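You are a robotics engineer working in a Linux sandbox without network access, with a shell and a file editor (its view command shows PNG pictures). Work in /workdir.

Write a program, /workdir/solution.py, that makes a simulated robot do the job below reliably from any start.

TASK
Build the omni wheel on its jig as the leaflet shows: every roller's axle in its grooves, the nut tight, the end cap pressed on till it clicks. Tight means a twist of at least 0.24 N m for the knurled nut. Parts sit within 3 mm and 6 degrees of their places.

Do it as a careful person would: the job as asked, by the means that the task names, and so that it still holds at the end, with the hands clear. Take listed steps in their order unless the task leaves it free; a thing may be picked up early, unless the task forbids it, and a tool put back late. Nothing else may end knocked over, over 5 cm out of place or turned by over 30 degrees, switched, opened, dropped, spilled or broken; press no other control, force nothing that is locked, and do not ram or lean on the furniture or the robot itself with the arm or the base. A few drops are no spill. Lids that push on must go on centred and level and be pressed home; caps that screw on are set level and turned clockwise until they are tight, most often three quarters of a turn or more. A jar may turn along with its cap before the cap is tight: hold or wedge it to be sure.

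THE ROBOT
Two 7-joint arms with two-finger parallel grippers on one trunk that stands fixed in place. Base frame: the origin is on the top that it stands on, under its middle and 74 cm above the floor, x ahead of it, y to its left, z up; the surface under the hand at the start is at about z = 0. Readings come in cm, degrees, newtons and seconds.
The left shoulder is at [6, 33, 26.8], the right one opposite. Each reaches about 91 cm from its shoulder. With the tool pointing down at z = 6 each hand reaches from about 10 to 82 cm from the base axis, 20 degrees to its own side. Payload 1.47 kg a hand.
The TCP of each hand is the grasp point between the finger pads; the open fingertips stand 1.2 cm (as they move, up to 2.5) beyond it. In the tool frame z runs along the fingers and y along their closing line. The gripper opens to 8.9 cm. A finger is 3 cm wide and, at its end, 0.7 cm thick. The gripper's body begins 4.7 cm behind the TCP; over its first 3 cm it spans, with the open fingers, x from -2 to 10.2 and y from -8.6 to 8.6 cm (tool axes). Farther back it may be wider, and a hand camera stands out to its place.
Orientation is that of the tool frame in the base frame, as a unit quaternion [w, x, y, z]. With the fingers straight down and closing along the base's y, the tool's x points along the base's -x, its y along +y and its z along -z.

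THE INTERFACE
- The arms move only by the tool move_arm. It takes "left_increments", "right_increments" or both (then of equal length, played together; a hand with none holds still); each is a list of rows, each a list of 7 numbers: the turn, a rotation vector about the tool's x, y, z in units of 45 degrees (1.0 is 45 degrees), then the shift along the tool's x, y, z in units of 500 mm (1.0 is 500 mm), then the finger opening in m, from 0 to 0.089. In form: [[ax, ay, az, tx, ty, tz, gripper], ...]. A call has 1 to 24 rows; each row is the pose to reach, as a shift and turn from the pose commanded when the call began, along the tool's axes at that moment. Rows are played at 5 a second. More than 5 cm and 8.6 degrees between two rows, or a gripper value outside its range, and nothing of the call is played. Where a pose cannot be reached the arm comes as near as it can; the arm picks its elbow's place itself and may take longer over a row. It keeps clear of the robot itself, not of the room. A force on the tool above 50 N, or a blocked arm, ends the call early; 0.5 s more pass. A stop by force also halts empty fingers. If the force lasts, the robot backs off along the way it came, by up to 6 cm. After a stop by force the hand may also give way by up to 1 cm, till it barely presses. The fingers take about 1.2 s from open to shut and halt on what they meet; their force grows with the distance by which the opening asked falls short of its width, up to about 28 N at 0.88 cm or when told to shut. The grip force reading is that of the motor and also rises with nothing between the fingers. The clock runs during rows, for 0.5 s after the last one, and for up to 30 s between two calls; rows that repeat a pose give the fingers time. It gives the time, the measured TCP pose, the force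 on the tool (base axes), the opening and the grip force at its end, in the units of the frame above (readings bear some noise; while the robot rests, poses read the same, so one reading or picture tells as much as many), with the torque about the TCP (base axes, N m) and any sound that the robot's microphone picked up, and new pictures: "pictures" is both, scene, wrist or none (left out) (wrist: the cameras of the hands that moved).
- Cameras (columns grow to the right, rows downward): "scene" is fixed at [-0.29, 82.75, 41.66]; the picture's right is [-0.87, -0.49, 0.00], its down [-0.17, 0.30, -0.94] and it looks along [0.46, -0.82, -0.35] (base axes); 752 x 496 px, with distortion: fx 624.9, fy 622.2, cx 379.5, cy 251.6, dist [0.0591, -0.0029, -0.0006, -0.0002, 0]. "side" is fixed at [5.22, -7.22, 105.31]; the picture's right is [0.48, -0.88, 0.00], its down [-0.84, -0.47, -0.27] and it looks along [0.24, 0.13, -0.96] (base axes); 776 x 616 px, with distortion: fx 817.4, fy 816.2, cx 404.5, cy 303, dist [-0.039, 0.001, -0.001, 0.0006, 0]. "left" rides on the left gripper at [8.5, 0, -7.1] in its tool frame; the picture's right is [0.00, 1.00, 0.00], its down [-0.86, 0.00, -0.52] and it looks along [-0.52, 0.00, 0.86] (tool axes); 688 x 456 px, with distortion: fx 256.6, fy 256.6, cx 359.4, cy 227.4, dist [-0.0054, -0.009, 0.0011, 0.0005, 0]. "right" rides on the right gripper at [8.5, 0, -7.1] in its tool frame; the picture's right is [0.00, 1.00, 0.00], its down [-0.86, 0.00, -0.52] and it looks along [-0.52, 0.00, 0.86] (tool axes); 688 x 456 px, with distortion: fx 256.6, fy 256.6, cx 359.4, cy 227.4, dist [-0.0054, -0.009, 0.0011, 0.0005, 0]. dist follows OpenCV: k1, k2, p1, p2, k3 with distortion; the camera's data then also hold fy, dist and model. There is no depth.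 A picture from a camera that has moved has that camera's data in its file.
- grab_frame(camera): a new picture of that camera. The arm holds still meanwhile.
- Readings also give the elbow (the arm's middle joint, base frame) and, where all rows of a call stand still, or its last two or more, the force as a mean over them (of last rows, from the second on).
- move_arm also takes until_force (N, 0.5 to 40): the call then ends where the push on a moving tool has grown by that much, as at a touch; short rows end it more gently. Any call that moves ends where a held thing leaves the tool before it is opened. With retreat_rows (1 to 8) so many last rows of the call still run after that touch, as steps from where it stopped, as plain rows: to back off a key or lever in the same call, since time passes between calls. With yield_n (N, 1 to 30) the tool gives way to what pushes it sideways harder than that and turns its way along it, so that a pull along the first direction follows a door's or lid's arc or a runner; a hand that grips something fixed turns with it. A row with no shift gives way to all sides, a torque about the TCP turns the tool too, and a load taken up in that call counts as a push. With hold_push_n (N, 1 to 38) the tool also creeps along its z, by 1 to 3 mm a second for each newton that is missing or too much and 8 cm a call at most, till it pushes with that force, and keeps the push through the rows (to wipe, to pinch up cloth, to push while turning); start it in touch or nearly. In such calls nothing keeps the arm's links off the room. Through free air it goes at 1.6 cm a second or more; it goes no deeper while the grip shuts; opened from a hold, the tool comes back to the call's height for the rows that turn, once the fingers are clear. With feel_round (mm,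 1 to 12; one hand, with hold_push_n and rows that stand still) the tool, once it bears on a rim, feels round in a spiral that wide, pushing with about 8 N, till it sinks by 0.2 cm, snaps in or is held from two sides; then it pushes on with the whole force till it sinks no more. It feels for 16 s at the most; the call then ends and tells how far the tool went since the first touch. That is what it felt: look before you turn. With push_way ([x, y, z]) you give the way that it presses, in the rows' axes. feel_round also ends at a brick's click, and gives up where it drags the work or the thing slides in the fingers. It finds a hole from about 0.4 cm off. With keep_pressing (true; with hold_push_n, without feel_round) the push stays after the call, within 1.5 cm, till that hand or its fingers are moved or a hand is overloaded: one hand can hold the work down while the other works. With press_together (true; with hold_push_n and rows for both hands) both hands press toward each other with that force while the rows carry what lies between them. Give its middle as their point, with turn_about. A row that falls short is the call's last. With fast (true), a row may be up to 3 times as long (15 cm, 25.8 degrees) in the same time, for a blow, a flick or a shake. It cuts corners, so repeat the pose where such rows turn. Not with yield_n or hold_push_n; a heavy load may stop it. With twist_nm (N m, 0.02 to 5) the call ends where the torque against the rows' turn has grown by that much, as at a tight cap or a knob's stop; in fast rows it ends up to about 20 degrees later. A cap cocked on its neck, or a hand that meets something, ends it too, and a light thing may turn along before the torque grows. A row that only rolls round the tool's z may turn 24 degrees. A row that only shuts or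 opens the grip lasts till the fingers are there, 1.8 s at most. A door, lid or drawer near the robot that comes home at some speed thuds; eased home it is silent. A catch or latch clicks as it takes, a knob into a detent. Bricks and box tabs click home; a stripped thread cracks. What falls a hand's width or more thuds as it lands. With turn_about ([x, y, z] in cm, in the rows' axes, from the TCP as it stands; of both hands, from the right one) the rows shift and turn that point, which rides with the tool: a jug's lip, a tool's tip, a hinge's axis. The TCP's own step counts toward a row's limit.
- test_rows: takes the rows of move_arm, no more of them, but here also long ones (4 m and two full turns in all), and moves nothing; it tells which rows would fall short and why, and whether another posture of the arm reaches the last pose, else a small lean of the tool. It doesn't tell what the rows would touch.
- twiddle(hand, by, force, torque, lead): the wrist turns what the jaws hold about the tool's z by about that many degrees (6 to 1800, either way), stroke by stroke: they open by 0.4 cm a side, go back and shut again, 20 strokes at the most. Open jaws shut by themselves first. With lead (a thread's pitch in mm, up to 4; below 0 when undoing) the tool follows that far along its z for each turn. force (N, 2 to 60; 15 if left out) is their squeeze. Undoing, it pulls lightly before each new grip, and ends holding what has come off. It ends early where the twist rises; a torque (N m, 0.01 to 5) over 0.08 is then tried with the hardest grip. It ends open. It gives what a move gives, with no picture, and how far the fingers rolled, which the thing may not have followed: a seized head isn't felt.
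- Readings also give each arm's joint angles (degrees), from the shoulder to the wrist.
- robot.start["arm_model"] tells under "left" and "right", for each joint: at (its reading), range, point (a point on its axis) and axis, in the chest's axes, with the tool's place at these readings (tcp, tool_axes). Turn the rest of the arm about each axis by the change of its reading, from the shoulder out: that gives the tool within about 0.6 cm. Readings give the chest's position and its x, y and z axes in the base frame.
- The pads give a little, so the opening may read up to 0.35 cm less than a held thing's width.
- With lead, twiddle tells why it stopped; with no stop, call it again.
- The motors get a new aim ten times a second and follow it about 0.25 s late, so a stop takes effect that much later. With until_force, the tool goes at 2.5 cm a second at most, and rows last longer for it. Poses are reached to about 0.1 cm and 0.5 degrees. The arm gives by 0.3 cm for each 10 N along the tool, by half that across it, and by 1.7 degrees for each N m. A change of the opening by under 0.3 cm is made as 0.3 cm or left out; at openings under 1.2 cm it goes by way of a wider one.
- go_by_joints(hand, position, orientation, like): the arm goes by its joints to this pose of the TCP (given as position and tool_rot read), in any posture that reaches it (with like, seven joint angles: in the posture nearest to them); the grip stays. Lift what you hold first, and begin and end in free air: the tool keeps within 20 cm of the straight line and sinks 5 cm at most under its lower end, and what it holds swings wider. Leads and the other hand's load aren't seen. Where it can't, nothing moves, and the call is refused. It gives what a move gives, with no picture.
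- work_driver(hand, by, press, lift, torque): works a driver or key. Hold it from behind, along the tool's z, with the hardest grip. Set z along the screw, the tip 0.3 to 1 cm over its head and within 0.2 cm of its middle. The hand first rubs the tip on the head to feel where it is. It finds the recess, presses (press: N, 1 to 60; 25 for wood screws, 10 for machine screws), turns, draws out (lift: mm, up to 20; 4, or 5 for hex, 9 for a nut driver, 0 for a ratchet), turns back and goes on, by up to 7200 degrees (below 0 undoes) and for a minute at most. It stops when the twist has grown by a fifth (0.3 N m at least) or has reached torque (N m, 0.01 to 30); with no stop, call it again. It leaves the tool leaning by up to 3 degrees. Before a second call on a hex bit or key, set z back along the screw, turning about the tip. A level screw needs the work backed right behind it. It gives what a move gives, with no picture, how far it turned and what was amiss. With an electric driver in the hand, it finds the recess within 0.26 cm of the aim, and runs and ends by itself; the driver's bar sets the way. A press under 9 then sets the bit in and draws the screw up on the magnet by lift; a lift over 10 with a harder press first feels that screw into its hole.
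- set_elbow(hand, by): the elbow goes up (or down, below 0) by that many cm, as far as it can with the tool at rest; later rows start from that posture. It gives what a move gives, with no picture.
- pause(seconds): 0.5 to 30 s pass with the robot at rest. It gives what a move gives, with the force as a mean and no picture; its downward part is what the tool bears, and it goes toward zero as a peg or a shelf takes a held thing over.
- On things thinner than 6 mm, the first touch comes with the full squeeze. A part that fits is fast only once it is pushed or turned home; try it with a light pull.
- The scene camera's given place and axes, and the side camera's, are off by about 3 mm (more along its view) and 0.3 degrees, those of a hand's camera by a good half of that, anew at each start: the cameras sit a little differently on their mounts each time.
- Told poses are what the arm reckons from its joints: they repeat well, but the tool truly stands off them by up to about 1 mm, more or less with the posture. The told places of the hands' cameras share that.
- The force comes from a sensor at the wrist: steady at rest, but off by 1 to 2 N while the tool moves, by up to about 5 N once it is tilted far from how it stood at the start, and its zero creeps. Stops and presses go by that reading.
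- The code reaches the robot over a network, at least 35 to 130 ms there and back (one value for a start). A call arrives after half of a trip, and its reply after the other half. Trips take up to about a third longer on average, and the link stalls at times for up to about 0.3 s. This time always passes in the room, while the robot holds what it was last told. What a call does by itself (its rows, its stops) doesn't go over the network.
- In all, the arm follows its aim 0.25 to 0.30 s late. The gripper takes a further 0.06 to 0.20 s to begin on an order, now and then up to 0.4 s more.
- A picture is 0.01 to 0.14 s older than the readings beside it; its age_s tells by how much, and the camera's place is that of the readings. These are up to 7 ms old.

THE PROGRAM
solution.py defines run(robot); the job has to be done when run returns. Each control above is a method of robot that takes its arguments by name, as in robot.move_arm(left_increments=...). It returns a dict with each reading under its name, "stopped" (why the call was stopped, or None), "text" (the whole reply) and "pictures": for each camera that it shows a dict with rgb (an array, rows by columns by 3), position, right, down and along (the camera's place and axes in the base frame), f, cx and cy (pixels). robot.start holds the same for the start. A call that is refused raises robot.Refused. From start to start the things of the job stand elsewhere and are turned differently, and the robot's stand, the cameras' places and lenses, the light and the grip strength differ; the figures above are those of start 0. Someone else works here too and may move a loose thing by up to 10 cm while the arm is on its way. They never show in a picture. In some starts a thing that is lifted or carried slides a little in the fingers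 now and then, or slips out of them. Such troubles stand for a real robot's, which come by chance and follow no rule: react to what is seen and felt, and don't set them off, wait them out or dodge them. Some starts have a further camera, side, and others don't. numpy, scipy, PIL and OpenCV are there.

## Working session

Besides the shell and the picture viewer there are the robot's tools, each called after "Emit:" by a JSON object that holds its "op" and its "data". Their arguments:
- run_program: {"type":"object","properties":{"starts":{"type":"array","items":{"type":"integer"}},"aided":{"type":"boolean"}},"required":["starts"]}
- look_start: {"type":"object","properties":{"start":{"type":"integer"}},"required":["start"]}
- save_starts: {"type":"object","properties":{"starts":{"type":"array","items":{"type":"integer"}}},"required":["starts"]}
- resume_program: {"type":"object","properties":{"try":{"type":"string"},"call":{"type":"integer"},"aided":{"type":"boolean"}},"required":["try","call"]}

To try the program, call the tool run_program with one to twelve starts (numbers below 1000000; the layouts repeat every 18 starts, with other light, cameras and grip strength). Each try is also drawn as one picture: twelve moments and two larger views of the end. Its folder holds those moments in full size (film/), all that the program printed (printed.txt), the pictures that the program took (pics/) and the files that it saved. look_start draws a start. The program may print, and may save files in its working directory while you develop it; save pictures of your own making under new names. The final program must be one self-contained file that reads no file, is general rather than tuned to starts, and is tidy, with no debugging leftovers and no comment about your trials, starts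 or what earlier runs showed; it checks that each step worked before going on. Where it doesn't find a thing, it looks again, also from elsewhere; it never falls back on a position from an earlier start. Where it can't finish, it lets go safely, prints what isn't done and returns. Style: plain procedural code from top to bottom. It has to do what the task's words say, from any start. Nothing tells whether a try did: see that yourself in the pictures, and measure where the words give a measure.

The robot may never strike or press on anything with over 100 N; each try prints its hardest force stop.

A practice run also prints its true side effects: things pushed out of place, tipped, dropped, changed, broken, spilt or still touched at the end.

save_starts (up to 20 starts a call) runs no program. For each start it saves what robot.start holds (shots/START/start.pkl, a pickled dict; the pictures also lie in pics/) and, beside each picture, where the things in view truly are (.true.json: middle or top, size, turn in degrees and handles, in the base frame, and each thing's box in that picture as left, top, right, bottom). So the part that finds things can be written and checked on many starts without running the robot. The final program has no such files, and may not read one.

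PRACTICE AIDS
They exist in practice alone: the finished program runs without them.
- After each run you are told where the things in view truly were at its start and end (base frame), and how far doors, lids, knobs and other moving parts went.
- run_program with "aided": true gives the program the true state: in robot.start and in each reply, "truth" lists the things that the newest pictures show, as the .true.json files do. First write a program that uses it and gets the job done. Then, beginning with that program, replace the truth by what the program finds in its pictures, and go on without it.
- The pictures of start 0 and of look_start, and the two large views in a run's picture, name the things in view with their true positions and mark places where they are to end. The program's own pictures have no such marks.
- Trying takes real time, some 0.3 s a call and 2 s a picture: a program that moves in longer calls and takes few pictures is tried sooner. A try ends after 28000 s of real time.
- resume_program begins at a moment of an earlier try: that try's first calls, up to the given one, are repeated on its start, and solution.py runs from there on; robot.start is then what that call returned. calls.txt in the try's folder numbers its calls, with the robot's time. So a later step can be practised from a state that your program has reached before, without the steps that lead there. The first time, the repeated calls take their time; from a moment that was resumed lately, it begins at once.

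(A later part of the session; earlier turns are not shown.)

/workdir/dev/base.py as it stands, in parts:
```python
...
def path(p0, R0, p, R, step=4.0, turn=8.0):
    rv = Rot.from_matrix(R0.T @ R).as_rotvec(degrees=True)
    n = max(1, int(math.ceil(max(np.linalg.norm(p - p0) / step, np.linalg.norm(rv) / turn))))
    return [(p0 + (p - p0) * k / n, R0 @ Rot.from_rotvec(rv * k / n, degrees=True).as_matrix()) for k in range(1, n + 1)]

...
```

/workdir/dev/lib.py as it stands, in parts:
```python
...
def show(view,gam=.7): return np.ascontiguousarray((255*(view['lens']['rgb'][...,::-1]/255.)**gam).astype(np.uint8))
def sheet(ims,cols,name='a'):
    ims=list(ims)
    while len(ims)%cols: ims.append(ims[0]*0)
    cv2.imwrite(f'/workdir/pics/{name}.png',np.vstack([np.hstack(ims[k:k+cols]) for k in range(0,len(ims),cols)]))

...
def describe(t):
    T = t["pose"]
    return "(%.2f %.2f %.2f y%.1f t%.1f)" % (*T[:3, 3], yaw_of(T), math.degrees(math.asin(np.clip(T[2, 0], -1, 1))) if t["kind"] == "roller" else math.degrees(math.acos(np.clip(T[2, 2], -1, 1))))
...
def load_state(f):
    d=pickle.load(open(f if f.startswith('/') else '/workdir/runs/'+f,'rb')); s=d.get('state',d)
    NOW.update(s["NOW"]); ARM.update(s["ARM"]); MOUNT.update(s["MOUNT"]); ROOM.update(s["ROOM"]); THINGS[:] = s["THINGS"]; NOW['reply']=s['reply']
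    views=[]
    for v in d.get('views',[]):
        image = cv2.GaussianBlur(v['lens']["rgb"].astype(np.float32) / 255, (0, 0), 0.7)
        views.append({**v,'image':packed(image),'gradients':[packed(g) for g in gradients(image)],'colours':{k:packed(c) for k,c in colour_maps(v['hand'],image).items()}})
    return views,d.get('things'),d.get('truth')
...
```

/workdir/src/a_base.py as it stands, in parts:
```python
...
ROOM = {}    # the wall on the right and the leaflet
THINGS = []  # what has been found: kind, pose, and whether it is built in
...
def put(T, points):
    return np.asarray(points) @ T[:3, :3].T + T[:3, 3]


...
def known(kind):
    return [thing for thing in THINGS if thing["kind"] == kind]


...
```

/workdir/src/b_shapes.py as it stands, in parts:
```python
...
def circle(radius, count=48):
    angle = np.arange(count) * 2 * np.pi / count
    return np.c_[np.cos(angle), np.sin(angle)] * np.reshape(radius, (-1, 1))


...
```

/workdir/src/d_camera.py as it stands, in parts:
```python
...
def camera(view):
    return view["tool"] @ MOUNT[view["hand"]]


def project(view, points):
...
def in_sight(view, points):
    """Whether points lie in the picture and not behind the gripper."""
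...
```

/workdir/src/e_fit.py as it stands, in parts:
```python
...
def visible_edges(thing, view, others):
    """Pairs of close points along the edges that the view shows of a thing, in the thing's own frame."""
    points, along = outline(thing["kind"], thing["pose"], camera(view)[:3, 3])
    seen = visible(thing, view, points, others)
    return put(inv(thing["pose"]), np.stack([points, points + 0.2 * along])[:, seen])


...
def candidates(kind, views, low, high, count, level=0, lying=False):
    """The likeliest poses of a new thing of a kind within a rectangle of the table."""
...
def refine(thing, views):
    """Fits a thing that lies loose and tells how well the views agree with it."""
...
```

```bash
cd /workdir; cat src/h_place.py src/i_finish.py src/z_run.py
```

```text
# ---------------------------------------------------------------- building in

STUD_TOP = 11.87
# Height of each part when built in, height above that at which it first meets the wheel, and at which it is let go.
STACK = {"hub": (2.8, 1.35, 0), "inner spider": (3.4, 5.29, 1.3), "middle spider": (5.07, 3.62, 0),
         "outer spider": (8.0, 0.69, 0), "washer": (8.9, 2.97, 0.4), "nut": (9.3, 2.57, 1.4), "cap": (11.0, 0.87, 0),
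         "roller": (None, 1.1, 0)}


def seat(kind, slot):
    """Where a part belongs, from the jig and the parts built in so far."""
    if kind == "roller":
        spider_kind, turn, axle = ("inner spider", 0, 1.45) if slot < 4 else ("middle spider", 45, 2.72)
        return built(spider_kind)[0]["pose"] @ pose(yaw=turn + 90 * slot) @ pose([SEAT, 0, axle], 90)
    return pose([*built()[0]["pose"][:2, 3], STACK[kind][0]], yaw_of(top_layer()[0]["pose"]))


def top_layer():
    """The uppermost of jig, hub and spiders, and what lies on it."""
    parts = built()
    return parts[max(i for i, t in enumerate(parts) if t["kind"] in ("jig", "hub") or "spider" in t["kind"]):]


def check_wheel(views):
    """Measures where the wheel stands as seen from this posture of the arm; hub and spiders have some play."""
    before = [built()[0]["pose"], top_layer()[0]["pose"]]  # dbg
    for _ in range(1 + bool(built("washer"))):  # turning the nut takes the wheel along
        fit([built()], views, [0.1, 0.1, 0, 0, 0, 0], THINGS, error=0.2)
        if built("hub"):
            fit([built()[1:]], views, [0, 0, 0, 0, 0, 1.5], THINGS, error=0.3)
    if built("inner spider") and not built("outer spider"):
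        fit([top_layer()], views, [0.04, 0.04, 0, 0, 0, 1], THINGS, error=0.15)
    log("  wheel", step_between(before[0], built()[0]["pose"])[[0, 1, 5]], "top", step_between(before[1], top_layer()[0]["pose"])[[0, 1, 5]], versus(top_layer()[0]))  # dbg


def downward(hand):
    return (tool(hand)[:3, :3].T @ [0, 0, -1]).tolist()


def push(hand, force=6):
    move(hand, None, rest=7, hold_push_n=force, push_way=downward(hand))


def wiggle(hand):
    """Turns and shifts the held part a very little to and fro while it presses down."""
    axes, rows = tool(hand)[:3, :3], []
    for phase in np.radians(np.arange(0, 1080, 45)):
        size = min(1, phase / 3, (6 * np.pi - 0.78 - phase) / 3)
        turn = np.array([0, 0, 1.6 * size * math.sin(phase * 2 / 3)])
        shift = 0.1 * size * np.array([math.cos(phase), math.sin(phase), 0])
        rows.append([*(turn @ axes / 45), *(shift @ axes / 50), NOW[hand]["opening"] / 100])
    call("move_arm", **{hand + "_increments": np.array(rows).tolist()}, hold_push_n=5, push_way=downward(hand))
    note_aim(hand, tool(hand))


def feel(hand, force=8):
    move(hand, None, rest=3, hold_push_n=force, feel_round=3, push_way=downward(hand))


def load_height(hand):
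    return (tool(hand) @ NOW[hand]["held"])[2, 3]


def lower_in(hand, entry, bottom, margin):
    """Lowers the held part, which meets the wheel at the entry height, to the bottom, freeing it where it catches."""
    remedies = [feel, push] * 2 if NOW[hand]["thing"]["kind"] in ("nut", "washer") else [push, wiggle, feel] * 2
    for _ in range(12):
        height = load_height(hand)
        slow = height > entry - 0.3 or height < bottom + 1.5
        goal = bottom - 0.15 if height < bottom + 1.8 else entry - 0.6 if slow else bottom + 1.2
        step, force = (0.08, 4) if slow else (0.25, 6)
        stopped = move(hand, raised(aimed(hand), goal - height), step=step, until_force=force)
        log("  lowered to %.2f" % (load_height(hand) - bottom), bool(stopped), forces(hand))  # dbg
        if stopped and load_height(hand) > bottom + margin and holds(hand):
            view = look(hand)
            check_grip(hand, view)
            draw("caught", [NOW[hand]["thing"]] + built(), [view])  # dbg
        if load_height(hand) < bottom + margin or not holds(hand) or (stopped and not remedies):
            break
        if stopped:
            name = remedies[0].__name__  # dbg
            remedies.pop(0)(hand)
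            log("  %s to %.2f" % (name, load_height(hand) - bottom), forces(hand))  # dbg
    return holds(hand) and load_height(hand) < bottom + margin


def turn_in_seat(hand, thing, held, slot):
    """How a part held thus is best turned in its seat, or None if the hand can't put it in."""
    kind = thing["kind"]
    cost, gap, turn = best_turn(hand, thing, held, seat(kind, slot), (24, 32) if slot < 4 else (14, 22), STACK[kind][2])
    log("  turn in seat", hand, kind, slot, "cost %.0f gap %.2f" % (cost, gap))  # dbg
    if kind == "roller":
        firm = abs(held[0, 3]) < 1.1 and held[2, 3] < fingertip(GRIPS[kind][0]) - 0.08
        return turn if cost < 200 and firm and abs(held[1, 0]) < 0.5 and gap > -0.05 else None
    return turn if cost < 200 and -held[2, 2] > 0.99 else None


def line_up(hand, slot):
    """Brings the held part just over its seat, correcting by sight on the way. Gives its turn in the seat, or None."""
    thing = NOW[hand]["thing"]
    kind = thing["kind"]
    bottom, entry, _ = STACK[kind]

    def aim(height):
        return raised(seat(kind, slot) @ turn @ inv(NOW[hand]["held"]), height)

    turn = turn_in_seat(hand, thing, NOW[hand]["held"], slot)
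    if turn is None or not travel(hand, aim(0)):
        return None
    clear = entry + 3.5 if kind in ("roller", "hub") else STUD_TOP + 1.5 - bottom
    for height in (clear, entry + 0.6):
        if not holds(hand) or move(hand, aim(height), step=2 if height == clear else 0.5, until_force=8):
            return None
        view = look(hand)
        merit = check_grip(hand, view)
        check_wheel([view])
        draw("insert", [thing] + built(), [view])  # dbg
        if merit < SURE:
            return None
        move(hand, aim(height))
    move(hand, aim(entry + 0.3))
    log("  miss", step_between(tool(hand), aim(entry + 0.3)))  # dbg
    return turn


def miss_from_seat(thing, target, views):
    """Fits a part at or somewhat over its seat: how far it is off, and how well the views agree."""
    axes, trials = pose(yaw=yaw_of(target))[:3, :3], []
    for height in (0, 0.4, 0.8, 1.2):
        trial = {**thing, "pose": raised(target, height)}
        if thing["kind"] == "nut":
            trial["pose"] = max([trial["pose"] @ pose(yaw=yaw) for yaw in range(0, 30, 6)],
                                key=lambda T: agreement({**thing, "pose": T}, views, built()))
        others = [t for t in THINGS if t is not thing]
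        fit([[trial]], views, [0.2, 0.2, 0.3, 0 if thing["kind"] == "roller" else 2, 2, 3], others, axes, 0.2)
        trials.append((agreement(trial, views, others) - 0.05 * (height > 0), trial["pose"]))
    merit, thing["pose"] = max(trials, key=lambda t: t[0])
    return step_between(target, thing["pose"], axes), merit


def check_seat(thing, target, views):
    """Looks whether a part that has been let go lies in its seat; if not, it counts as loose where it is seen."""
    miss, merit = miss_from_seat(thing, target, views)
    log("  placed", miss, "merit %.2f" % merit, versus(thing))  # dbg
    draw("placed", [thing] + built(), views)  # dbg
    x, y, z, roll, pitch, yaw = abs(miss)
    if thing["kind"] == "roller":
        seated = x < 0.45 and y + 2.7 * math.radians(yaw) < 0.24 and z < 0.25 and pitch < 6
    else:
        seated = max(x, y, z) < 0.27 and max(roll, pitch) < (3 if "spider" in thing["kind"] else 6)
    forget(thing)
    if merit > SURE:
        T = nudged(target, [0, 0, 0, 0, 0, miss[5] * (thing["kind"] != "roller")]) if seated else thing["pose"]
        THINGS.append({"kind": thing["kind"], "pose": T, "built": seated, "step": thing["step"]})
    log("NOTE not seated") if not (seated and merit > SURE) else None  # dbg
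    return seated and merit > SURE


def look_at_wheel(hand):
    views = [look(hand)] + side_look(hand)
    check_wheel(views)
    return views


def check_rollers(hand):
    """Looks again at the rollers of the top layer, one of which may have left its grooves."""
    for thing in top_layer()[1:]:
        T = pose(seat(*thing["step"])[:3, 3], yaw_of(seat(*thing["step"])) + 90) @ pose([0, 0, 9]) @ DOWN
        if thing["kind"] == "roller" and any(travel(hand, T @ pose(yaw=turn)) and not move(hand, T @ pose(yaw=turn))
                                             for turn in (0, 90, -90, 180)):
            views = look_at_wheel(hand)
            check_seat(thing, seat(*thing["step"]), views)


def meets_thread(hand):
    """Lowers the nut on till it sits on the thread; the wrong way up it slides past it."""
    stopped = move(hand, raised(aimed(hand), -0.8), step=0.08, until_force=3)
    log("  thread at %.2f" % (load_height(hand) - STACK["nut"][0]), bool(stopped), forces(hand))  # dbg
    return bool(stopped) and holds(hand)


def at_nut(hand):
    return pose([*seat("nut", 0)[:2, 3], 9.9 + fingertip(3.2)], yaw_of(aimed(hand) @ DOWN)) @ DOWN


def onto_nut(hand):
    T = at_nut(hand)
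    move(hand, raised(T, max(0, aimed(hand)[2, 3] - T[2, 3])))
    move(hand, T, step=0.3, until_force=6)


def off_nut(hand):
    """Lets go of the nut and gives views of the wheel."""
    grip(hand, 4.8)
    move(hand, raised(at_nut(hand), 5))
    return look_at_wheel(hand)


def square_up(hand, views):
    """Tightening takes up the hub's play on the jig. Turns the whole wheel back, too lightly to loosen the nut."""
    for _ in range(3):
        askew = (yaw_of(top_layer()[0]["pose"]) - yaw_of(built()[0]["pose"]) + 45) % 90 - 45
        log("  askew %.1f" % askew, versus(top_layer()[0]))  # dbg
        if askew > -1.5:
            break
        onto_nut(hand)
        grip(hand, 2.8)
        move(hand, nudged(aimed(hand), [0, 0, 0, 0, 0, min(6, -askew)]), turn=0.4, twist_nm=0.08)
        log("  turned back", NOW["reply"]["stopped"], forces(hand), NOW["reply"][hand + "_gripper_force"])  # dbg
        views = off_nut(hand)
    return views


def screw_down(hand, thing):
    """Runs the nut, which has been started on the stud, down and tightens it. Tells whether it is seen to be down."""
    grip(hand, 4.8)
    NOW[hand]["thing"] = None
    for attempt in range(3):
        onto_nut(hand)
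        for turn in [-360] * (attempt > 0) + [900] * 5:
            stopped = call("twiddle", hand=hand, by=turn, force=15, torque=0.35 if turn > 0 else 0.8,
                           lead=math.copysign(1.5, turn))["stopped"]
            note_aim(hand, tool(hand))
            log("  twiddled", turn, stopped, forces(hand))  # dbg
            if stopped and turn > 0:
                break
        views = off_nut(hand)
        miss, merit = miss_from_seat(thing, seat("nut", 0), views)
        log("  nut", miss, "merit %.2f" % merit, versus(thing))  # dbg
        log("  truth", [(u["name"], u["yaw"]) for u in _TRUTH[0] if u["name"] in ("knurled nut", "drive hub")])  # dbg
        if merit < SURE or norm(miss[:2]) > 0.5:
            forget(thing)
            return False
        if "rose to the torque" in str(stopped) and miss[2] < 0.27:
            views = square_up(hand, views)
            log("  truth", [(u["name"], u["yaw"]) for u in _TRUTH[0] if u["name"] in ("knurled nut", "drive hub")])  # dbg
            return check_seat(thing, seat("nut", 0), views)
    raise RuntimeError("the nut is on the stud but doesn't run down tight")


def press_on(hand):
    """Presses the held cap onto the stud till it clicks."""
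    NOW["heard"] = ""
    move(hand, raised(aimed(hand), -1.0), step=0.08, until_force=3)
    for press, force in ((feel, 14), (push, 20), (feel, 26)):
        if holds(hand) and not clicked():
            press(hand, force)
            log("  pressed", force, "%.2f" % (load_height(hand) - STACK["cap"][0]), forces(hand))  # dbg
    return clicked()


def clicked():
    return "snap" in NOW["heard"] or "click" in NOW["heard"]


def build_in(hand, step):
    """Puts the held part into the wheel; if it won't go in, puts it down on the table."""
    thing, (kind, slot) = NOW[hand]["thing"], step
    _, entry, release = STACK[kind]
    thing["step"], stuck = step, 0
    for _ in range(3):
        turn = line_up(hand, slot)
        if turn is None:
            break
        checkpoint("over_" + kind) if kind in ("nut", "cap") else None  # dbg
        target = seat(kind, slot) @ turn
        if kind == "cap":
            home = press_on(hand)
        else:
            home = lower_in(hand, target[2, 3] + entry, target[2, 3] + release, 0.5 if kind == "hub" else 0.24)
        if home and (kind != "nut" or meets_thread(hand)):
            thing["pose"] = target
            if kind == "nut":
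                return screw_down(hand, thing)
            let_go(hand)
            views = look_at_wheel(hand)
            return check_seat(thing, seat(kind, slot) @ turn, views)
        stuck += 1
        move(hand, raised(aimed(hand), 4), step=0.4)
    lift(hand)
    if check_load(hand):
        set_down(hand)
        if stuck > 2 and kind in ("nut", "cap"):  # it must be upside down
            thing["pose"] = thing["pose"] @ pose([0, 0, shape(kind)["high"][2] - 0.1], roll=180)
    if stuck > 1 and "spider" in kind:
        check_rollers(hand)
    return False


# ---------------------------------------------------------------- the job

ORDER = [("hub", 0), ("inner spider", 0), *[("roller", k) for k in range(4)], ("middle spider", 0),
         *[("roller", k) for k in range(4, 8)], ("outer spider", 0), ("washer", 0), ("nut", 0), ("cap", 0)]


def in_the_way(thing):
    """Whether a loose part would lie on or under the wheel, or so near to it that it could hardly be gripped."""
    wheel = finished_wheel()
    if thing["kind"] == "hub" or apart(thing, wheel) > 17:
        return False
    if norm(skin(thing)[:, :2] - wheel["pose"][:2, 3], axis=1).min() < 6.7:
        return True
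    fixed = [t for t in THINGS if t["kind"] not in GRIPS]
    with_wheel, without = [plan_grasp(thing, things, {})["cost"] for things in (fixed + [wheel], fixed)]
    log("in the way?", thing["kind"], describe(thing), round(with_wheel), round(without))  # dbg
    return with_wheel > without + 20


def take_one(things, handicap):
    """Picks up whichever of the things is easiest to get at. Gives the hand that has it, or None."""
    plans = []
    for thing in sorted(things, key=lambda t: apart(t, built()[0]) + 50 * t.get("hard", 0)):
        plans.append(plan_grasp(thing, THINGS, handicap))
        thing["hard"] = plans[-1]["cost"] > 35
        if not thing["hard"]:
            break
    plan = min(plans, key=lambda option: option["cost"])
    thing, hand = plan["thing"], plan["hand"]
    thing["tries"] = thing.get("tries", 0) + 1
    if not hand:
        tree = cKDTree(skin(thing))
        gaps = [(tree.query(skin(t))[0].min(), k) for k, t in enumerate(loose()) if t is not thing]
        if gaps and min(gaps)[0] < 2:
            loose()[min(gaps)[1]]["in the way"] = True
    if not hand or not pick(plan) or (plan["poor"] and not toppled(thing) and shift_aside(hand)):
        return None
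    return hand if lift_out(hand) else None


def clear_the_jig():
    """Moves the parts that are in the wheel's way to free spots of the table."""
    for _ in range(12):
        for thing in loose():
            if "in the way" not in thing:
                thing["in the way"] = in_the_way(thing)
        things = [thing for thing in loose() if thing["in the way"] and thing.get("tries", 0) < 5]
        if not things:
            break
        hand = take_one(things, {})
        if hand:
            set_down(hand)
        checkpoint("aside")  # dbg


def try_step(step):
    """One attempt to fetch a part and build it in, with the hand that can put it in if both reach it."""
    kind, slot = step
    closed, height, beyond, yaws = GRIPS[kind]
    plain = inv(pose([0, 0, height], yaws[0]) @ DOWN @ pose([0, 0, beyond - fingertip(closed)]))
    handicap = {hand: 2 * REGRIP * (turn_in_seat(hand, {"kind": kind}, plain, slot) is None) for hand in HANDS}
    hand = take_one(loose(kind), handicap)
    if hand:
        build_in(hand, step)


def steps_left():
    return [step for step in ORDER if step not in [thing.get("step") for thing in built()]]


def build_wheel():
    attempts = dict.fromkeys(ORDER, 0)
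    while steps_left():
        step = steps_left()[0]
        kind = step[0]
        checkpoint("step%d" % len(built()))  # dbg
        attempts[step] += 1
        if attempts[step] > 15:
            raise RuntimeError(f"the {kind} could not be built in")
        for thing in [thing for thing in loose(kind) if thing.get("tries", 0) > 3]:
            forget(thing)
        if len(known(kind)) < WANTED[kind] and not search(kind) and not loose(kind):
            raise RuntimeError(f"the {kind} is not to be found")
        clear_the_jig()
        if loose(kind):
            try_step(step)
        if "dropped by" in NOW:  # what fell may have hit the wheel
            check_rollers(NOW.pop("dropped by"))


def run(robot):
    NOW.update(robot=robot, reply=robot.start, heard="")
    for hand in HANDS:
        NOW[hand] = {"opening": 8.9, "offset": np.zeros(3), "thing": None}
        note_aim(hand, tool(hand))
    load_arms(robot.start)
    load_cameras(robot.start)
    try:
        survey()
        log([(t["kind"], describe(t)) for t in THINGS])  # dbg
        build_wheel()
    except (RuntimeError, LookupError, ValueError, robot.Refused) as trouble:
        print("Stopped:", trouble)
    for hand in HANDS:
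        if holds(hand):
            set_down(hand)
        park(hand)
    print("Not built in: " + ", ".join(kind for kind, _ in steps_left()) if steps_left() else "The wheel is built.")
```

```bash
cd /workdir; cat dev/t23.py dev/lib.py; cat dev/hooks.py; cat dev/build.sh dev/final.sh; ls runs | tail -30
```

```text
# offline test of the search's detection: t23.py kinds 'glob' [part n]
exec(open('/workdir/dev/lib.py').read())
import sys,re
kinds=sys.argv[1].split(','); files=sorted(f for g in sys.argv[2].split(',') for f in glob.glob('/workdir/runs/'+g+'_search.pkl'))
verbose=os.environ.get('V'); LOG=[]
def log(*a): LOG.append(a); verbose and print('     ',*a)
if len(sys.argv)>3: files=files[int(sys.argv[3])::int(sys.argv[4])]
MID={'hub': 4.53, 'inner spider': .825, 'middle spider': 1.46, 'outer spider': .44, 'washer': .2, 'nut': .7, 'cap': .8, 'roller': 0}
for f in files:
    st=pickle.load(open(f,'rb'))['state']
    miss=[k for k in GRIPS if sum(t['kind']==k for t in st['THINGS'])<WANTED[k] and (k in kinds or kinds==['all'])]
    if not miss: continue
    views,_,truth=load_state(f)
    if not views: continue
    sib=sorted(glob.glob(os.path.dirname(f)+'/d*.pkl')); i=sib.index(f)
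    kind=miss[0]; tr=[]
    for g in sib[i:i+5]:
        tr+=[u for u in pickle.load(open(g,'rb'))['truth'] if NAMES.get(u['name'],u['name'])==kind]
        if tr and kind!='roller': break
    t0=time.time(); n=len(THINGS); LOG.clear()
    ok=find_in(kind,views,len(views)>3)
    res=[]
    for t in THINGS[n:]:
        c=put(t['pose'],[0,0,MID[kind]]); u=min(tr,key=lambda u:norm(c-u['centre'])) if tr else None
        res.append((describe(t),u and round(norm(c-u['centre']),1),u and u.get('tilt')))
    top=[a for a in LOG if a[0]=='detect'][:1]
    print(f[14:-11],kind,len(views),'OK ' if ok else 'MISS',res or (tr[:1] and (tr[0]['centre'],tr[0].get('tilt'))),top and top[0][3],'%.0fs'%(time.time()-t0),flush=True)
import pickle,glob,sys,time,os
for f in sorted(glob.glob('/workdir/src/*.py')): exec(open(f).read())
np.set_printoptions(precision=2,suppress=True,linewidth=200)
NAMES={'drive hub':'hub','clamp washer':'washer','knurled nut':'nut','end cap':'cap','roller holder':'tray','washer rest':'rest'}
def truth_thing(t):
    k=NAMES.get(t['name'],t['name']);c=np.array(t['centre'],float)
    if k=='roller': return {'kind':k,'pose':pose(c,t['yaw']+90),'tilt':t.get('tilt')}
    c[2]=1.0 if k=='washer' else 0
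    return {'kind':k,'pose':pose(c,t['yaw'])}
def load_survey(f):
    d=pickle.load(open(f,'rb'))
    NOW.update(reply=d['start'],left={'opening':8.9,'offset':np.zeros(3)},right={'opening':8.9,'offset':np.zeros(3)});load_arms(d['start']);load_cameras(d['start'])
    views=[];truth={}
    for v in d['views']:
        NOW['reply']=v['reply'];views.append(make_view(v['hand'],v['pic']))
        for t in v['truth']: truth[(t['name'],tuple(t['centre']))]=truth_thing(t)
    return views,list(truth.values())
SURVEYS=sorted(glob.glob('/workdir/runs/00[678]_*/survey.pkl'))
def show(view,gam=.7): return np.ascontiguousarray((255*(view['lens']['rgb'][...,::-1]/255.)**gam).astype(np.uint8))
def sheet(ims,cols,name='a'):
    ims=list(ims)
    while len(ims)%cols: ims.append(ims[0]*0)
    cv2.imwrite(f'/workdir/pics/{name}.png',np.vstack([np.hstack(ims[k:k+cols]) for k in range(0,len(ims),cols)]))

def log(*a): print(*a)
def describe(t):
    T = t["pose"]
    return "(%.2f %.2f %.2f y%.1f t%.1f)" % (*T[:3, 3], yaw_of(T), math.degrees(math.asin(np.clip(T[2, 0], -1, 1))) if t["kind"] == "roller" else math.degrees(math.acos(np.clip(T[2, 2], -1, 1))))
def versus(t): return ""
def draw(*a): pass
def checkpoint(*a): pass
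def load_state(f):
    d=pickle.load(open(f if f.startswith('/') else '/workdir/runs/'+f,'rb')); s=d.get('state',d)
    NOW.update(s["NOW"]); ARM.update(s["ARM"]); MOUNT.update(s["MOUNT"]); ROOM.update(s["ROOM"]); THINGS[:] = s["THINGS"]; NOW['reply']=s['reply']
    views=[]
    for v in d.get('views',[]):
        image = cv2.GaussianBlur(v['lens']["rgb"].astype(np.float32) / 255, (0, 0), 0.7)
        views.append({**v,'image':packed(image),'gradients':[packed(g) for g in gradients(image)],'colours':{k:packed(c) for k,c in colour_maps(v['hand'],image).items()}})
    return views,d.get('things'),d.get('truth')
if 'find_in' not in globals():
  def find_in(kind,views,wide):
    middle, top = built()[0]["pose"][:2, 3], max(skin(thing)[:, 2].max() for thing in built())
    areas = [(*TABLE, [0, 1.0]), (middle - 8, middle + 8, [*np.arange(0.8, top, 0.9)])]
    return any(detect(kind, views, *area, fallen=True) for area in areas)
# ---- dev hooks
import pickle, time, os
np.set_printoptions(precision=2, suppress=True, linewidth=220)
_LOG = open("log.txt", "w")
_N = [0]
_JOINTS = open("joints.txt", "w")
_TRUTH = [[]]
_T0 = time.time()
_NAMES = {'drive hub': 'hub', 'clamp washer': 'washer', 'knurled nut': 'nut', 'end cap': 'cap', 'roller holder': 'tray', 'washer rest': 'rest'}
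_MID = {'hub': 4.53, 'inner spider': .825, 'middle spider': 1.46, 'outer spider': .44, 'washer': .2, 'nut': .7, 'cap': .8, 'roller': 0}
def log(*a):
    print("[%d t%.0f r%.0f]" % (_N[0], NOW["reply"].get("clock", 0), time.time() - _T0), *a, file=_LOG, flush=True)
def describe(t):
    T = t["pose"]
    return "(%.2f %.2f %.2f y%.1f t%.1f)" % (*T[:3, 3], yaw_of(T), math.degrees(math.asin(np.clip(T[2, 0], -1, 1))) if t["kind"] == "roller" else math.degrees(math.acos(np.clip(T[2, 2], -1, 1))))
def versus(t):
    ts = [u for u in _TRUTH[0] if _NAMES.get(u["name"], u["name"]) == t["kind"]]
    if not ts: return ""
    c = put(t["pose"], [0, 0, _MID[t["kind"]]])
    u = min(ts, key=lambda u: norm(c - u["centre"]))
    return "| true-est %s dyaw %.1f tilt %s" % (u["centre"] - c, (u["yaw"] - yaw_of(t["pose"]) + 45) % 90 - 45, u.get("tilt"))
def forces(h):
    return "F %s M %s w %.2f" % (NOW["reply"][h + "_force"], NOW["reply"][h + "_wrist_torque"], width(h))
def draw(name, things, views):
    ims = []
    for v in views:
        pts = [project(v, put(t["pose"], visible_edges(t, v, THINGS)[0])) for t in things]
        al = np.vstack(pts + [np.zeros((0, 2))])
        if not len(al): al = np.array([[0, 0], [688, 456.]])
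        lo, hi = al.min(0), al.max(0); mid = (lo + hi) / 2; s = 600 / max(130, max(hi - lo) + 30)
        A = np.array([[s, 0, 300 - s * mid[0]], [0, s, 300 - s * mid[1]]])
        im = cv2.warpAffine((255 * (v["lens"]["rgb"][..., ::-1] / 255.) ** .65).astype(np.uint8), A, (600, 600), flags=cv2.INTER_CUBIC)
        for k, P in enumerate(pts):
            for p in P: cv2.circle(im, tuple(np.round((p * s + A[:, 2]) * 8).astype(int)), 7, (0, 255, 0) if k == 0 else (0, 255, 255), -1, 16, 3)
        cv2.putText(im, "%d %s" % (_N[0], name), (5, 20), 0, .6, (0, 0, 255), 2)
        ims.append(im)
    for k, im in enumerate(ims): cv2.imwrite("d%03d_%s%d.jpg" % (_N[0], name, k), im)
    pickle.dump({"views": [{k: v[k] for k in ("hand", "tool", "opening", "lens")} for v in views], "things": things, "state": _state(), "truth": _TRUTH[0]}, open("d%03d_%s.pkl" % (_N[0], name), "wb"))
def _state():
    return {"NOW": {k: v for k, v in NOW.items() if k not in ("robot", "reply", "heard")}, "reply": {k: v for k, v in NOW["reply"].items() if k != "pictures"}, "ARM": ARM, "MOUNT": MOUNT, "ROOM": ROOM, "THINGS": THINGS, "N": _N[0]}
def checkpoint(name):
    log("checkpoint", name)
    pickle.dump(_state(), open("c%03d.pkl" % _N[0], "wb"))
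def restore():
    if not RESUME: return False
    s = pickle.load(open(RESUME, "rb")); s = s.get("state", s)
    NOW.update(s["NOW"]); ARM.update(s["ARM"]); MOUNT.update(s["MOUNT"]); ROOM.update(s["ROOM"]); THINGS[:] = s["THINGS"]; _N[0] = s["N"]
    NOW["reply"] = s["reply"]
    for h in HANDS: NOW[h].setdefault("aim", tool(h))
    for t, step in zip(built()[1:], ORDER): t.setdefault("step", step)
    return True
def _extra(r):
    return " | ".join(l for l in r["text"].splitlines() if not l.startswith(("clock", "left_", "right_", "chest", "left joints", "right joints", "head pan")))
_call = call
def call(name, **a):
    try:
        r = _call(name, **a)
    except NOW["robot"].Refused as e:
        _N[0] += REFUSED_COUNTS
        log("      REFUSED", name, str(e)[:200])
        raise
    _N[0] += 1
    ex = _extra(r)
    if "leaflet" in ROOM:
        h = a.get("hand") or ("left" if "left_increments" in a else "right")
        gap = arm_clearance(h, joints(h)[None])[0]
        off = abs(joints(h) - a["like"]).max() if "like" in a else 0
        print(_N[0], name, h, *joints(h), "gap %.1f off %.0f" % (gap, off), "LEANT" * ("leant" in ex), file=_JOINTS, flush=True)
        if gap < 0.3 or off > 25 or "leant" in ex:
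            log("      NOTE posture", name, h, joints(h), "gap %.1f" % gap, "asked", np.round(a.get("like", [])))
    if ex or r["stopped"]:
        log("      %s stopped=%s | %s" % (name, r["stopped"], ex[:500]))
    return r
REFUSED_COUNTS = 0
def look(hand):
    r = NOW["robot"].grab_frame(camera=hand)
    _N[0] += 1
    _TRUTH[0] = r.get("truth", [])
    return make_view(hand, r["pictures"][hand])
_survey, _load_cameras = survey, load_cameras
def survey(): restore() or _survey()
def load_cameras(start): RESUME or _load_cameras(start)
#!/bin/bash
# build.sh [resume.pkl] [extra.py]
cd /workdir
cat src/*.py dev/hooks.py > solution.py
if [ -n "$1" ]; then echo "RESUME = '/workdir/$1'" >> solution.py; else echo "RESUME = None" >> solution.py; fi
if [ -n "$2" ]; then cat $2 >> solution.py; fi
python3 -m py_compile solution.py && wc -l solution.py
#!/bin/bash
cd /workdir
cat src/*.py | grep -v '# dbg' > solution.py
python3 -m py_compile solution.py && wc -l solution.py
038_start142
038_start143
038_start144
038_start145
038_start146
038_start147
039_start200
039_start201
039_start202
039_start203
039_start204
039_start205
039_start206
039_start207
039_start208
039_start209
039_start210
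039_start211
040_start212
040_start213
040_start214
040_start215
040_start216
040_start217
040_start218
040_start219
040_start220
040_start221
040_start222
040_start223
```

```bash
cd /workdir; V=1 timeout 560 python3 dev/t23.py hub '040_start215/d1[01]*' 2>&1 | cut -c1-200 | head -80
```

```text
      detect hub (54.48 -15.96 3.24 y-174.2 t101.3) score 0.92 merit 0.51
      detect hub (55.51 -18.32 3.25 y-97.5 t101.2) score 0.96 merit 0.43
      detect hub (55.81 -18.76 2.25 y-83.6 t101.9) score 0.95 merit 0.41
      detect hub (47.87 -11.35 3.24 y159.9 t101.6) score 0.93 merit 0.37
      detect hub (32.97 10.65 2.25 y45.8 t101.3) score 0.88 merit 0.33
      detect hub (47.09 21.60 0.00 y24.9 t0.0) score 0.66 merit 0.23
      detect hub (9.42 35.59 0.00 y0.2 t0.0) score 0.65 merit 0.23
      detect hub (8.61 -36.44 0.00 y-20.6 t0.0) score 0.64 merit 0.22
      detect hub (31.99 6.59 1.00 y5.8 t0.0) score 0.68 merit 0.19
      detect hub (25.21 1.94 1.00 y0.7 t0.0) score 0.65 merit 0.17
      detect hub (32.79 1.10 3.03 y-46.7 t101.7) score 0.84 merit 0.40
      detect hub (32.80 10.09 3.04 y46.2 t101.6) score 0.85 merit 0.36
      detect hub (32.17 9.32 4.85 y46.3 t101.8) score 0.84 merit 0.34
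      detect hub (25.19 10.15 3.04 y104.6 t101.8) score 0.84 merit 0.30
      detect hub (24.63 -0.18 3.05 y-148.4 t104.0) score 0.85 merit 0.28
      detect hub (25.93 1.97 2.87 y1.8 t27.9) score 0.65 merit 0.25
      detect hub (31.89 6.07 1.64 y-0.3 t1.5) score 0.69 merit 0.23
      detect hub (32.04 6.65 0.80 y4.1 t0.0) score 0.68 merit 0.19
      detect hub (25.60 2.20 1.71 y-0.3 t24.1) score 0.65 merit 0.19
      detect hub (25.19 1.91 0.80 y0.8 t0.0) score 0.64 merit 0.18
040_start215/d109 hub 3 MISS ([46.5, 22.7, 1.5], 102) score 0.92 merit 0.51 30s
```

```bash
cd /workdir; ls runs/040_start215/*search*.pkl; cat > /tmp/v.py <<'E'
exec(open('/workdir/dev/lib.py').read())
import sys
ims=[]
for f in sys.argv[1:]:
    views,_,truth=load_state(f)
    print(f,[(v['hand'],v['tool'][:3,3].round(),round(v['opening'],1)) for v in views],[ (u['centre'],u.get('tilt'),u['yaw']) for u in truth if u['name']=='drive hub'], ROOM)
    ims+=[show(v) for v in views][:6]
sheet(ims[:6],2)
E
python3 /tmp/v.py 040_start215/d109_search.pkl
```

```text
runs/040_start215/d070_search.pkl
runs/040_start215/d109_search.pkl
runs/040_start215/d123_search.pkl
runs/040_start215/d137_search.pkl
runs/040_start215/d151_search.pkl
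040_start215/d109_search.pkl [('left', array([31.,  5., 29.]), 1.2), ('left', array([31., 21., 29.]), 1.2), ('right', array([31., -5., 29.]), 1.6)] [([46.5, 22.7, 1.5], 102, -136.0)] {'wall': np.float64(-54.2), 'leaflet': array([[ 1. ,  0. ,  0. , 48.4],
       [ 0. ,  1. ,  0. ,  5.2],
       [ 0. ,  0. ,  1. ,  0. ],
       [ 0. ,  0. ,  0. ,  1. ]])}
```

View /workdir/pics/a.png

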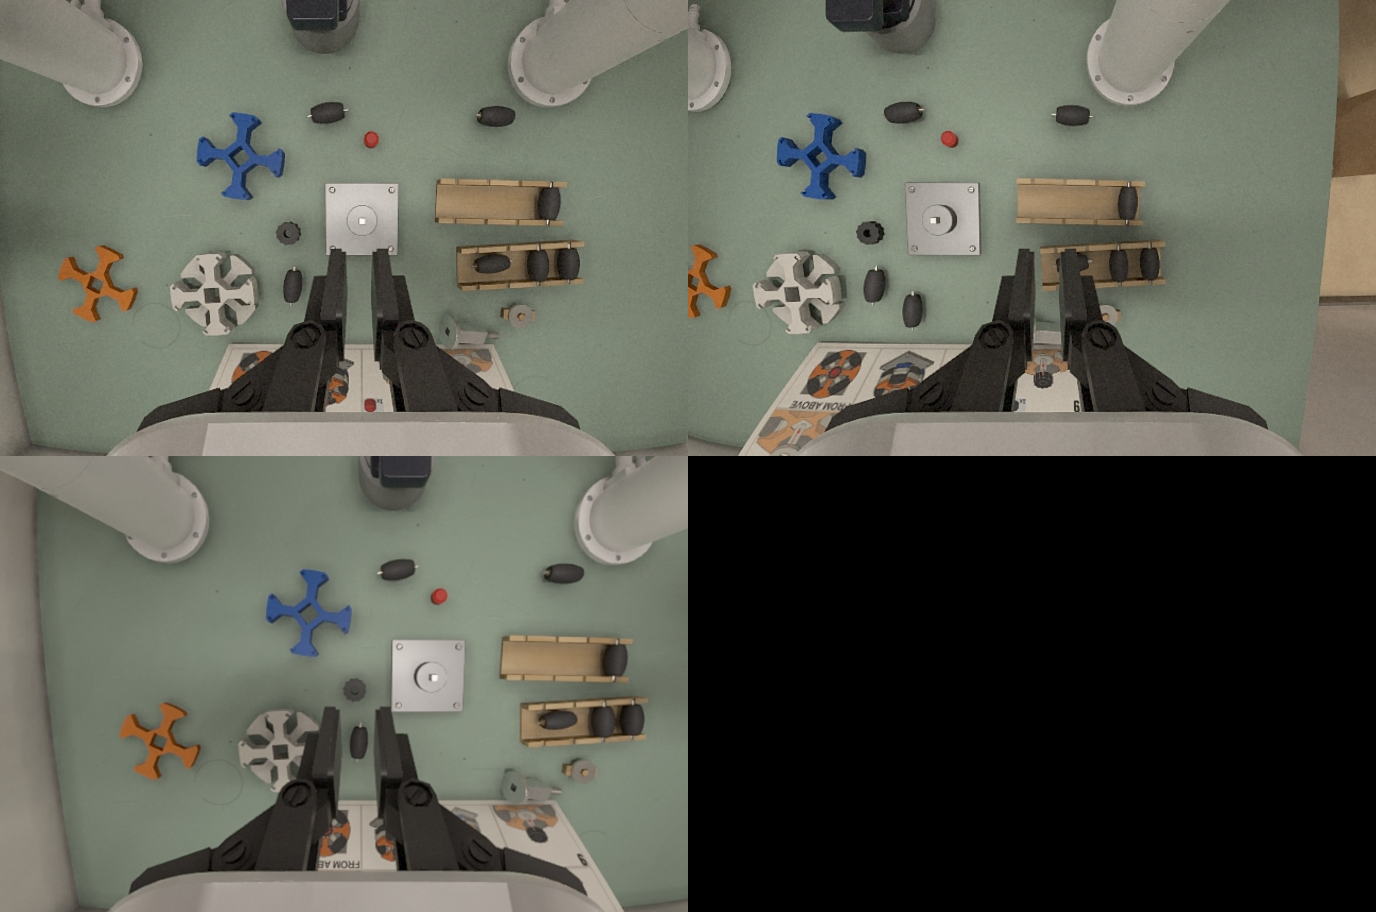

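```bash
cd /workdir; cat > /tmp/w.py <<'E'
exec(open('/workdir/dev/lib.py').read())
import sys
for f in sorted(glob.glob('/workdir/runs/040_start215/d1*_search.pkl')+glob.glob('/workdir/runs/038_start144/d*_search.pkl')):
    views,_,truth=load_state(f)
    if known('hub'): continue
    sib=sorted(glob.glob(os.path.dirname(f)+'/d*.pkl')); i=sib.index(f); tr=[]
    for g in sib[i:i+5]+sib[:i][::-1]:
        tr+=[u for u in pickle.load(open(g,'rb'))['truth'] if u['name']=='drive hub']
        if tr: break
    c=np.array(tr[0]['centre'])
    print(f[14:],len(views),c,tr[0].get('tilt'),ROOM['leaflet'][:2,3])
    for t in candidates('hub',views,c[:2]-7,c[:2]+7,3,0,True):
        m=refine(t,views); print('    ',describe(t),'score %.2f merit %.2f off %.1f'%(t['score'],m,norm(put(t['pose'],[0,0,4.53])-c)))
E
python3 /tmp/w.py
```

```text
038_start144/d113_search.pkl 3 [46.9  3.9  1.5] 102 [49.  6.]
     (46.25 8.00 2.25 y42.7 t101.1) score 1.00 merit 0.50 off 1.0
     (47.50 5.70 2.25 y39.6 t101.7) score 0.78 merit 0.41 off 2.9
     (49.31 0.77 2.25 y33.1 t101.1) score 0.77 merit 0.41 off 8.0
038_start144/d134_search.pkl 6 [46.9  3.9  1.5] 102 [49.  6.]
     (46.21 7.97 2.23 y68.0 t101.3) score 0.84 merit 0.40 off 0.7
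     (47.97 4.83 2.25 y154.3 t101.7) score 0.77 merit 0.44 off 3.8
     (49.72 1.06 2.21 y-27.3 t84.7) score 0.70 merit 0.31 off 7.9
038_start144/d148_search.pkl 6 [46.9  3.9  1.5] 102 [49.  6.]
     (42.13 -3.78 2.24 y-113.7 t103.0) score 0.62 merit 0.11 off 6.0
     (41.83 2.91 2.26 y111.3 t101.3) score 0.62 merit 0.11 off 6.9
     (48.48 1.60 2.46 y-15.8 t83.0) score 0.56 merit 0.49 off 7.1
038_start144/d162_search.pkl 6 [46.9  3.9  1.5] 102 [49.  6.]
     (45.86 8.12 2.54 y41.8 t98.2) score 0.84 merit 0.48 off 0.7
     (47.43 7.72 2.26 y0.9 t82.8) score 0.71 merit 0.23 off 1.8
     (47.15 5.65 2.24 y46.9 t101.5) score 0.70 merit 0.38 off 2.9
038_start144/d198_search.pkl 6 [47.3  3.2  1.5] 102 [49.  6.]
     (47.45 7.29 2.29 y36.7 t101.4) score 0.86 merit 0.47 off 0.9
     (47.75 4.23 2.27 y165.4 t101.5) score 0.82 merit 0.31 off 3.6
     (49.49 7.05 2.25 y125.4 t101.5) score 0.78 merit 0.31 off 1.6
038_start144/d212_search.pkl 6 [47.3  3.2  1.5] 102 [49.  6.]
     (48.71 1.12 2.79 y-63.3 t77.2) score 0.71 merit 0.45 off 6.9
     (47.92 9.53 2.25 y-48.0 t101.6) score 0.64 merit 0.22 off 10.7
     (49.15 -0.92 2.37 y-51.7 t81.6) score 0.63 merit 0.45 off 8.8
038_start144/d226_search.pkl 6 [47.3  3.2  1.5] 102 [49.  6.]
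     (47.01 7.10 2.11 y7.6 t85.4) score 0.88 merit 0.51 off 1.3
     (47.47 4.94 2.24 y46.5 t101.5) score 0.75 merit 0.43 off 2.8
     (48.39 0.07 2.39 y174.7 t83.9) score 0.75 merit 0.26 off 2.0
038_start144/d241_search.pkl 3 [47.3  3.2  1.5] 102 [49.  6.]
     (47.34 7.45 2.25 y42.7 t101.8) score 1.03 merit 0.48 off 0.8
     (47.92 4.89 2.26 y159.7 t101.5) score 0.80 merit 0.40 off 3.0
     (49.67 7.08 2.25 y131.6 t101.6) score 0.79 merit 0.33 off 1.6
038_start144/d256_search.pkl 3 [47.3  3.2  1.5] 102 [49.  6.]
     (47.47 6.85 2.25 y42.8 t101.8) score 1.01 merit 0.46 off 1.1
     (47.63 4.85 2.25 y33.4 t101.5) score 0.84 merit 0.40 off 3.0
     (49.65 6.95 2.25 y107.9 t101.7) score 0.84 merit 0.34 off 1.6
040_start215/d109_search.pkl 3 [46.5 22.7  1.5] 102 [48.4  5.2]
     (47.48 18.55 2.24 y-31.1 t101.4) score 0.76 merit 0.32 off 0.6
     (47.36 26.55 2.26 y32.6 t101.4) score 0.75 merit 0.33 off 1.3
     (50.62 28.36 2.25 y40.5 t101.5) score 0.71 merit 0.23 off 3.1
040_start215/d123_search.pkl 6 [46.5 22.7  1.5] 102 [48.4  5.2]
     (46.40 21.31 2.22 y-146.4 t101.9) score 0.79 merit 0.28 off 3.4
     (51.75 27.18 2.25 y169.9 t101.6) score 0.77 merit 0.22 off 11.3
     (46.66 26.23 2.24 y153.5 t101.5) score 0.71 merit 0.11 off 1.2
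040_start215/d137_search.pkl 6 [46.5 22.7  1.5] 102 [48.4  5.2]
     (52.42 26.91 2.25 y170.1 t101.7) score 0.80 merit 0.22 off 11.6
     (46.30 19.62 2.24 y-132.3 t101.8) score 0.75 merit 0.20 off 2.1
     (50.02 26.18 2.24 y21.7 t101.7) score 0.72 merit 0.15 off 1.5
040_start215/d151_search.pkl 6 [46.5 22.7  1.5] 102 [48.4  5.2]
     (46.49 18.39 2.25 y-131.6 t101.3) score 0.88 merit 0.44 off 0.3
     (46.78 24.56 2.41 y21.7 t97.8) score 0.71 merit 0.16 off 2.8
     (45.87 26.40 2.25 y123.3 t101.5) score 0.71 merit 0.13 off 1.1
```

```bash
cd /workdir; cat > /tmp/w2.py <<'E'
exec(open('/workdir/dev/lib.py').read())
ims=[]
for f,c in (('038_start144/d113_search.pkl',[46.9,3.9,1.5]),('040_start215/d151_search.pkl',[46.5,22.7,1.5]),('040_start215/d109_search.pkl',[46.5,22.7,1.5])):
    views,_,truth=load_state(f); c=np.array(c)
    t=candidates('hub',views,c[:2]-7,c[:2]+7,3,0,True)[0]; m=refine(t,views)
    print(describe(t),m,put(t['pose'],[0,0,4.53]))
    vs=sorted(views, key=lambda v: (not in_sight(v, t['pose'][None, :3, 3])[0], norm((camera(v) - t['pose'])[:3, 3])))[:3]
    for v in vs:
        mid=project(v,c[None])[0]; s=4.5
        A=np.array([[s,0,230-s*mid[0]],[0,s,170-s*mid[1]]])
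        im=cv2.warpAffine(show(v),A,(460,340),flags=cv2.INTER_CUBIC)
        for p in project(v,put(t['pose'],visible_edges(t,v,THINGS)[0])): cv2.circle(im,tuple(np.round((p*s+A[:,2])*8).astype(int)),6,(0,0,255),-1,16,3)
        ims.append(im)
sheet(ims,3)
E
python3 /tmp/w2.py
```

```text
(46.25 8.00 2.25 y42.7 t101.1) 0.5023589314292878 [47.9   3.87  1.38]
(46.49 18.39 2.25 y-131.6 t101.3) 0.43664530742178526 [46.67 22.83  1.37]
(47.48 18.55 2.24 y-31.1 t101.4) 0.32149859754671334 [47.02 22.97  1.34]
```

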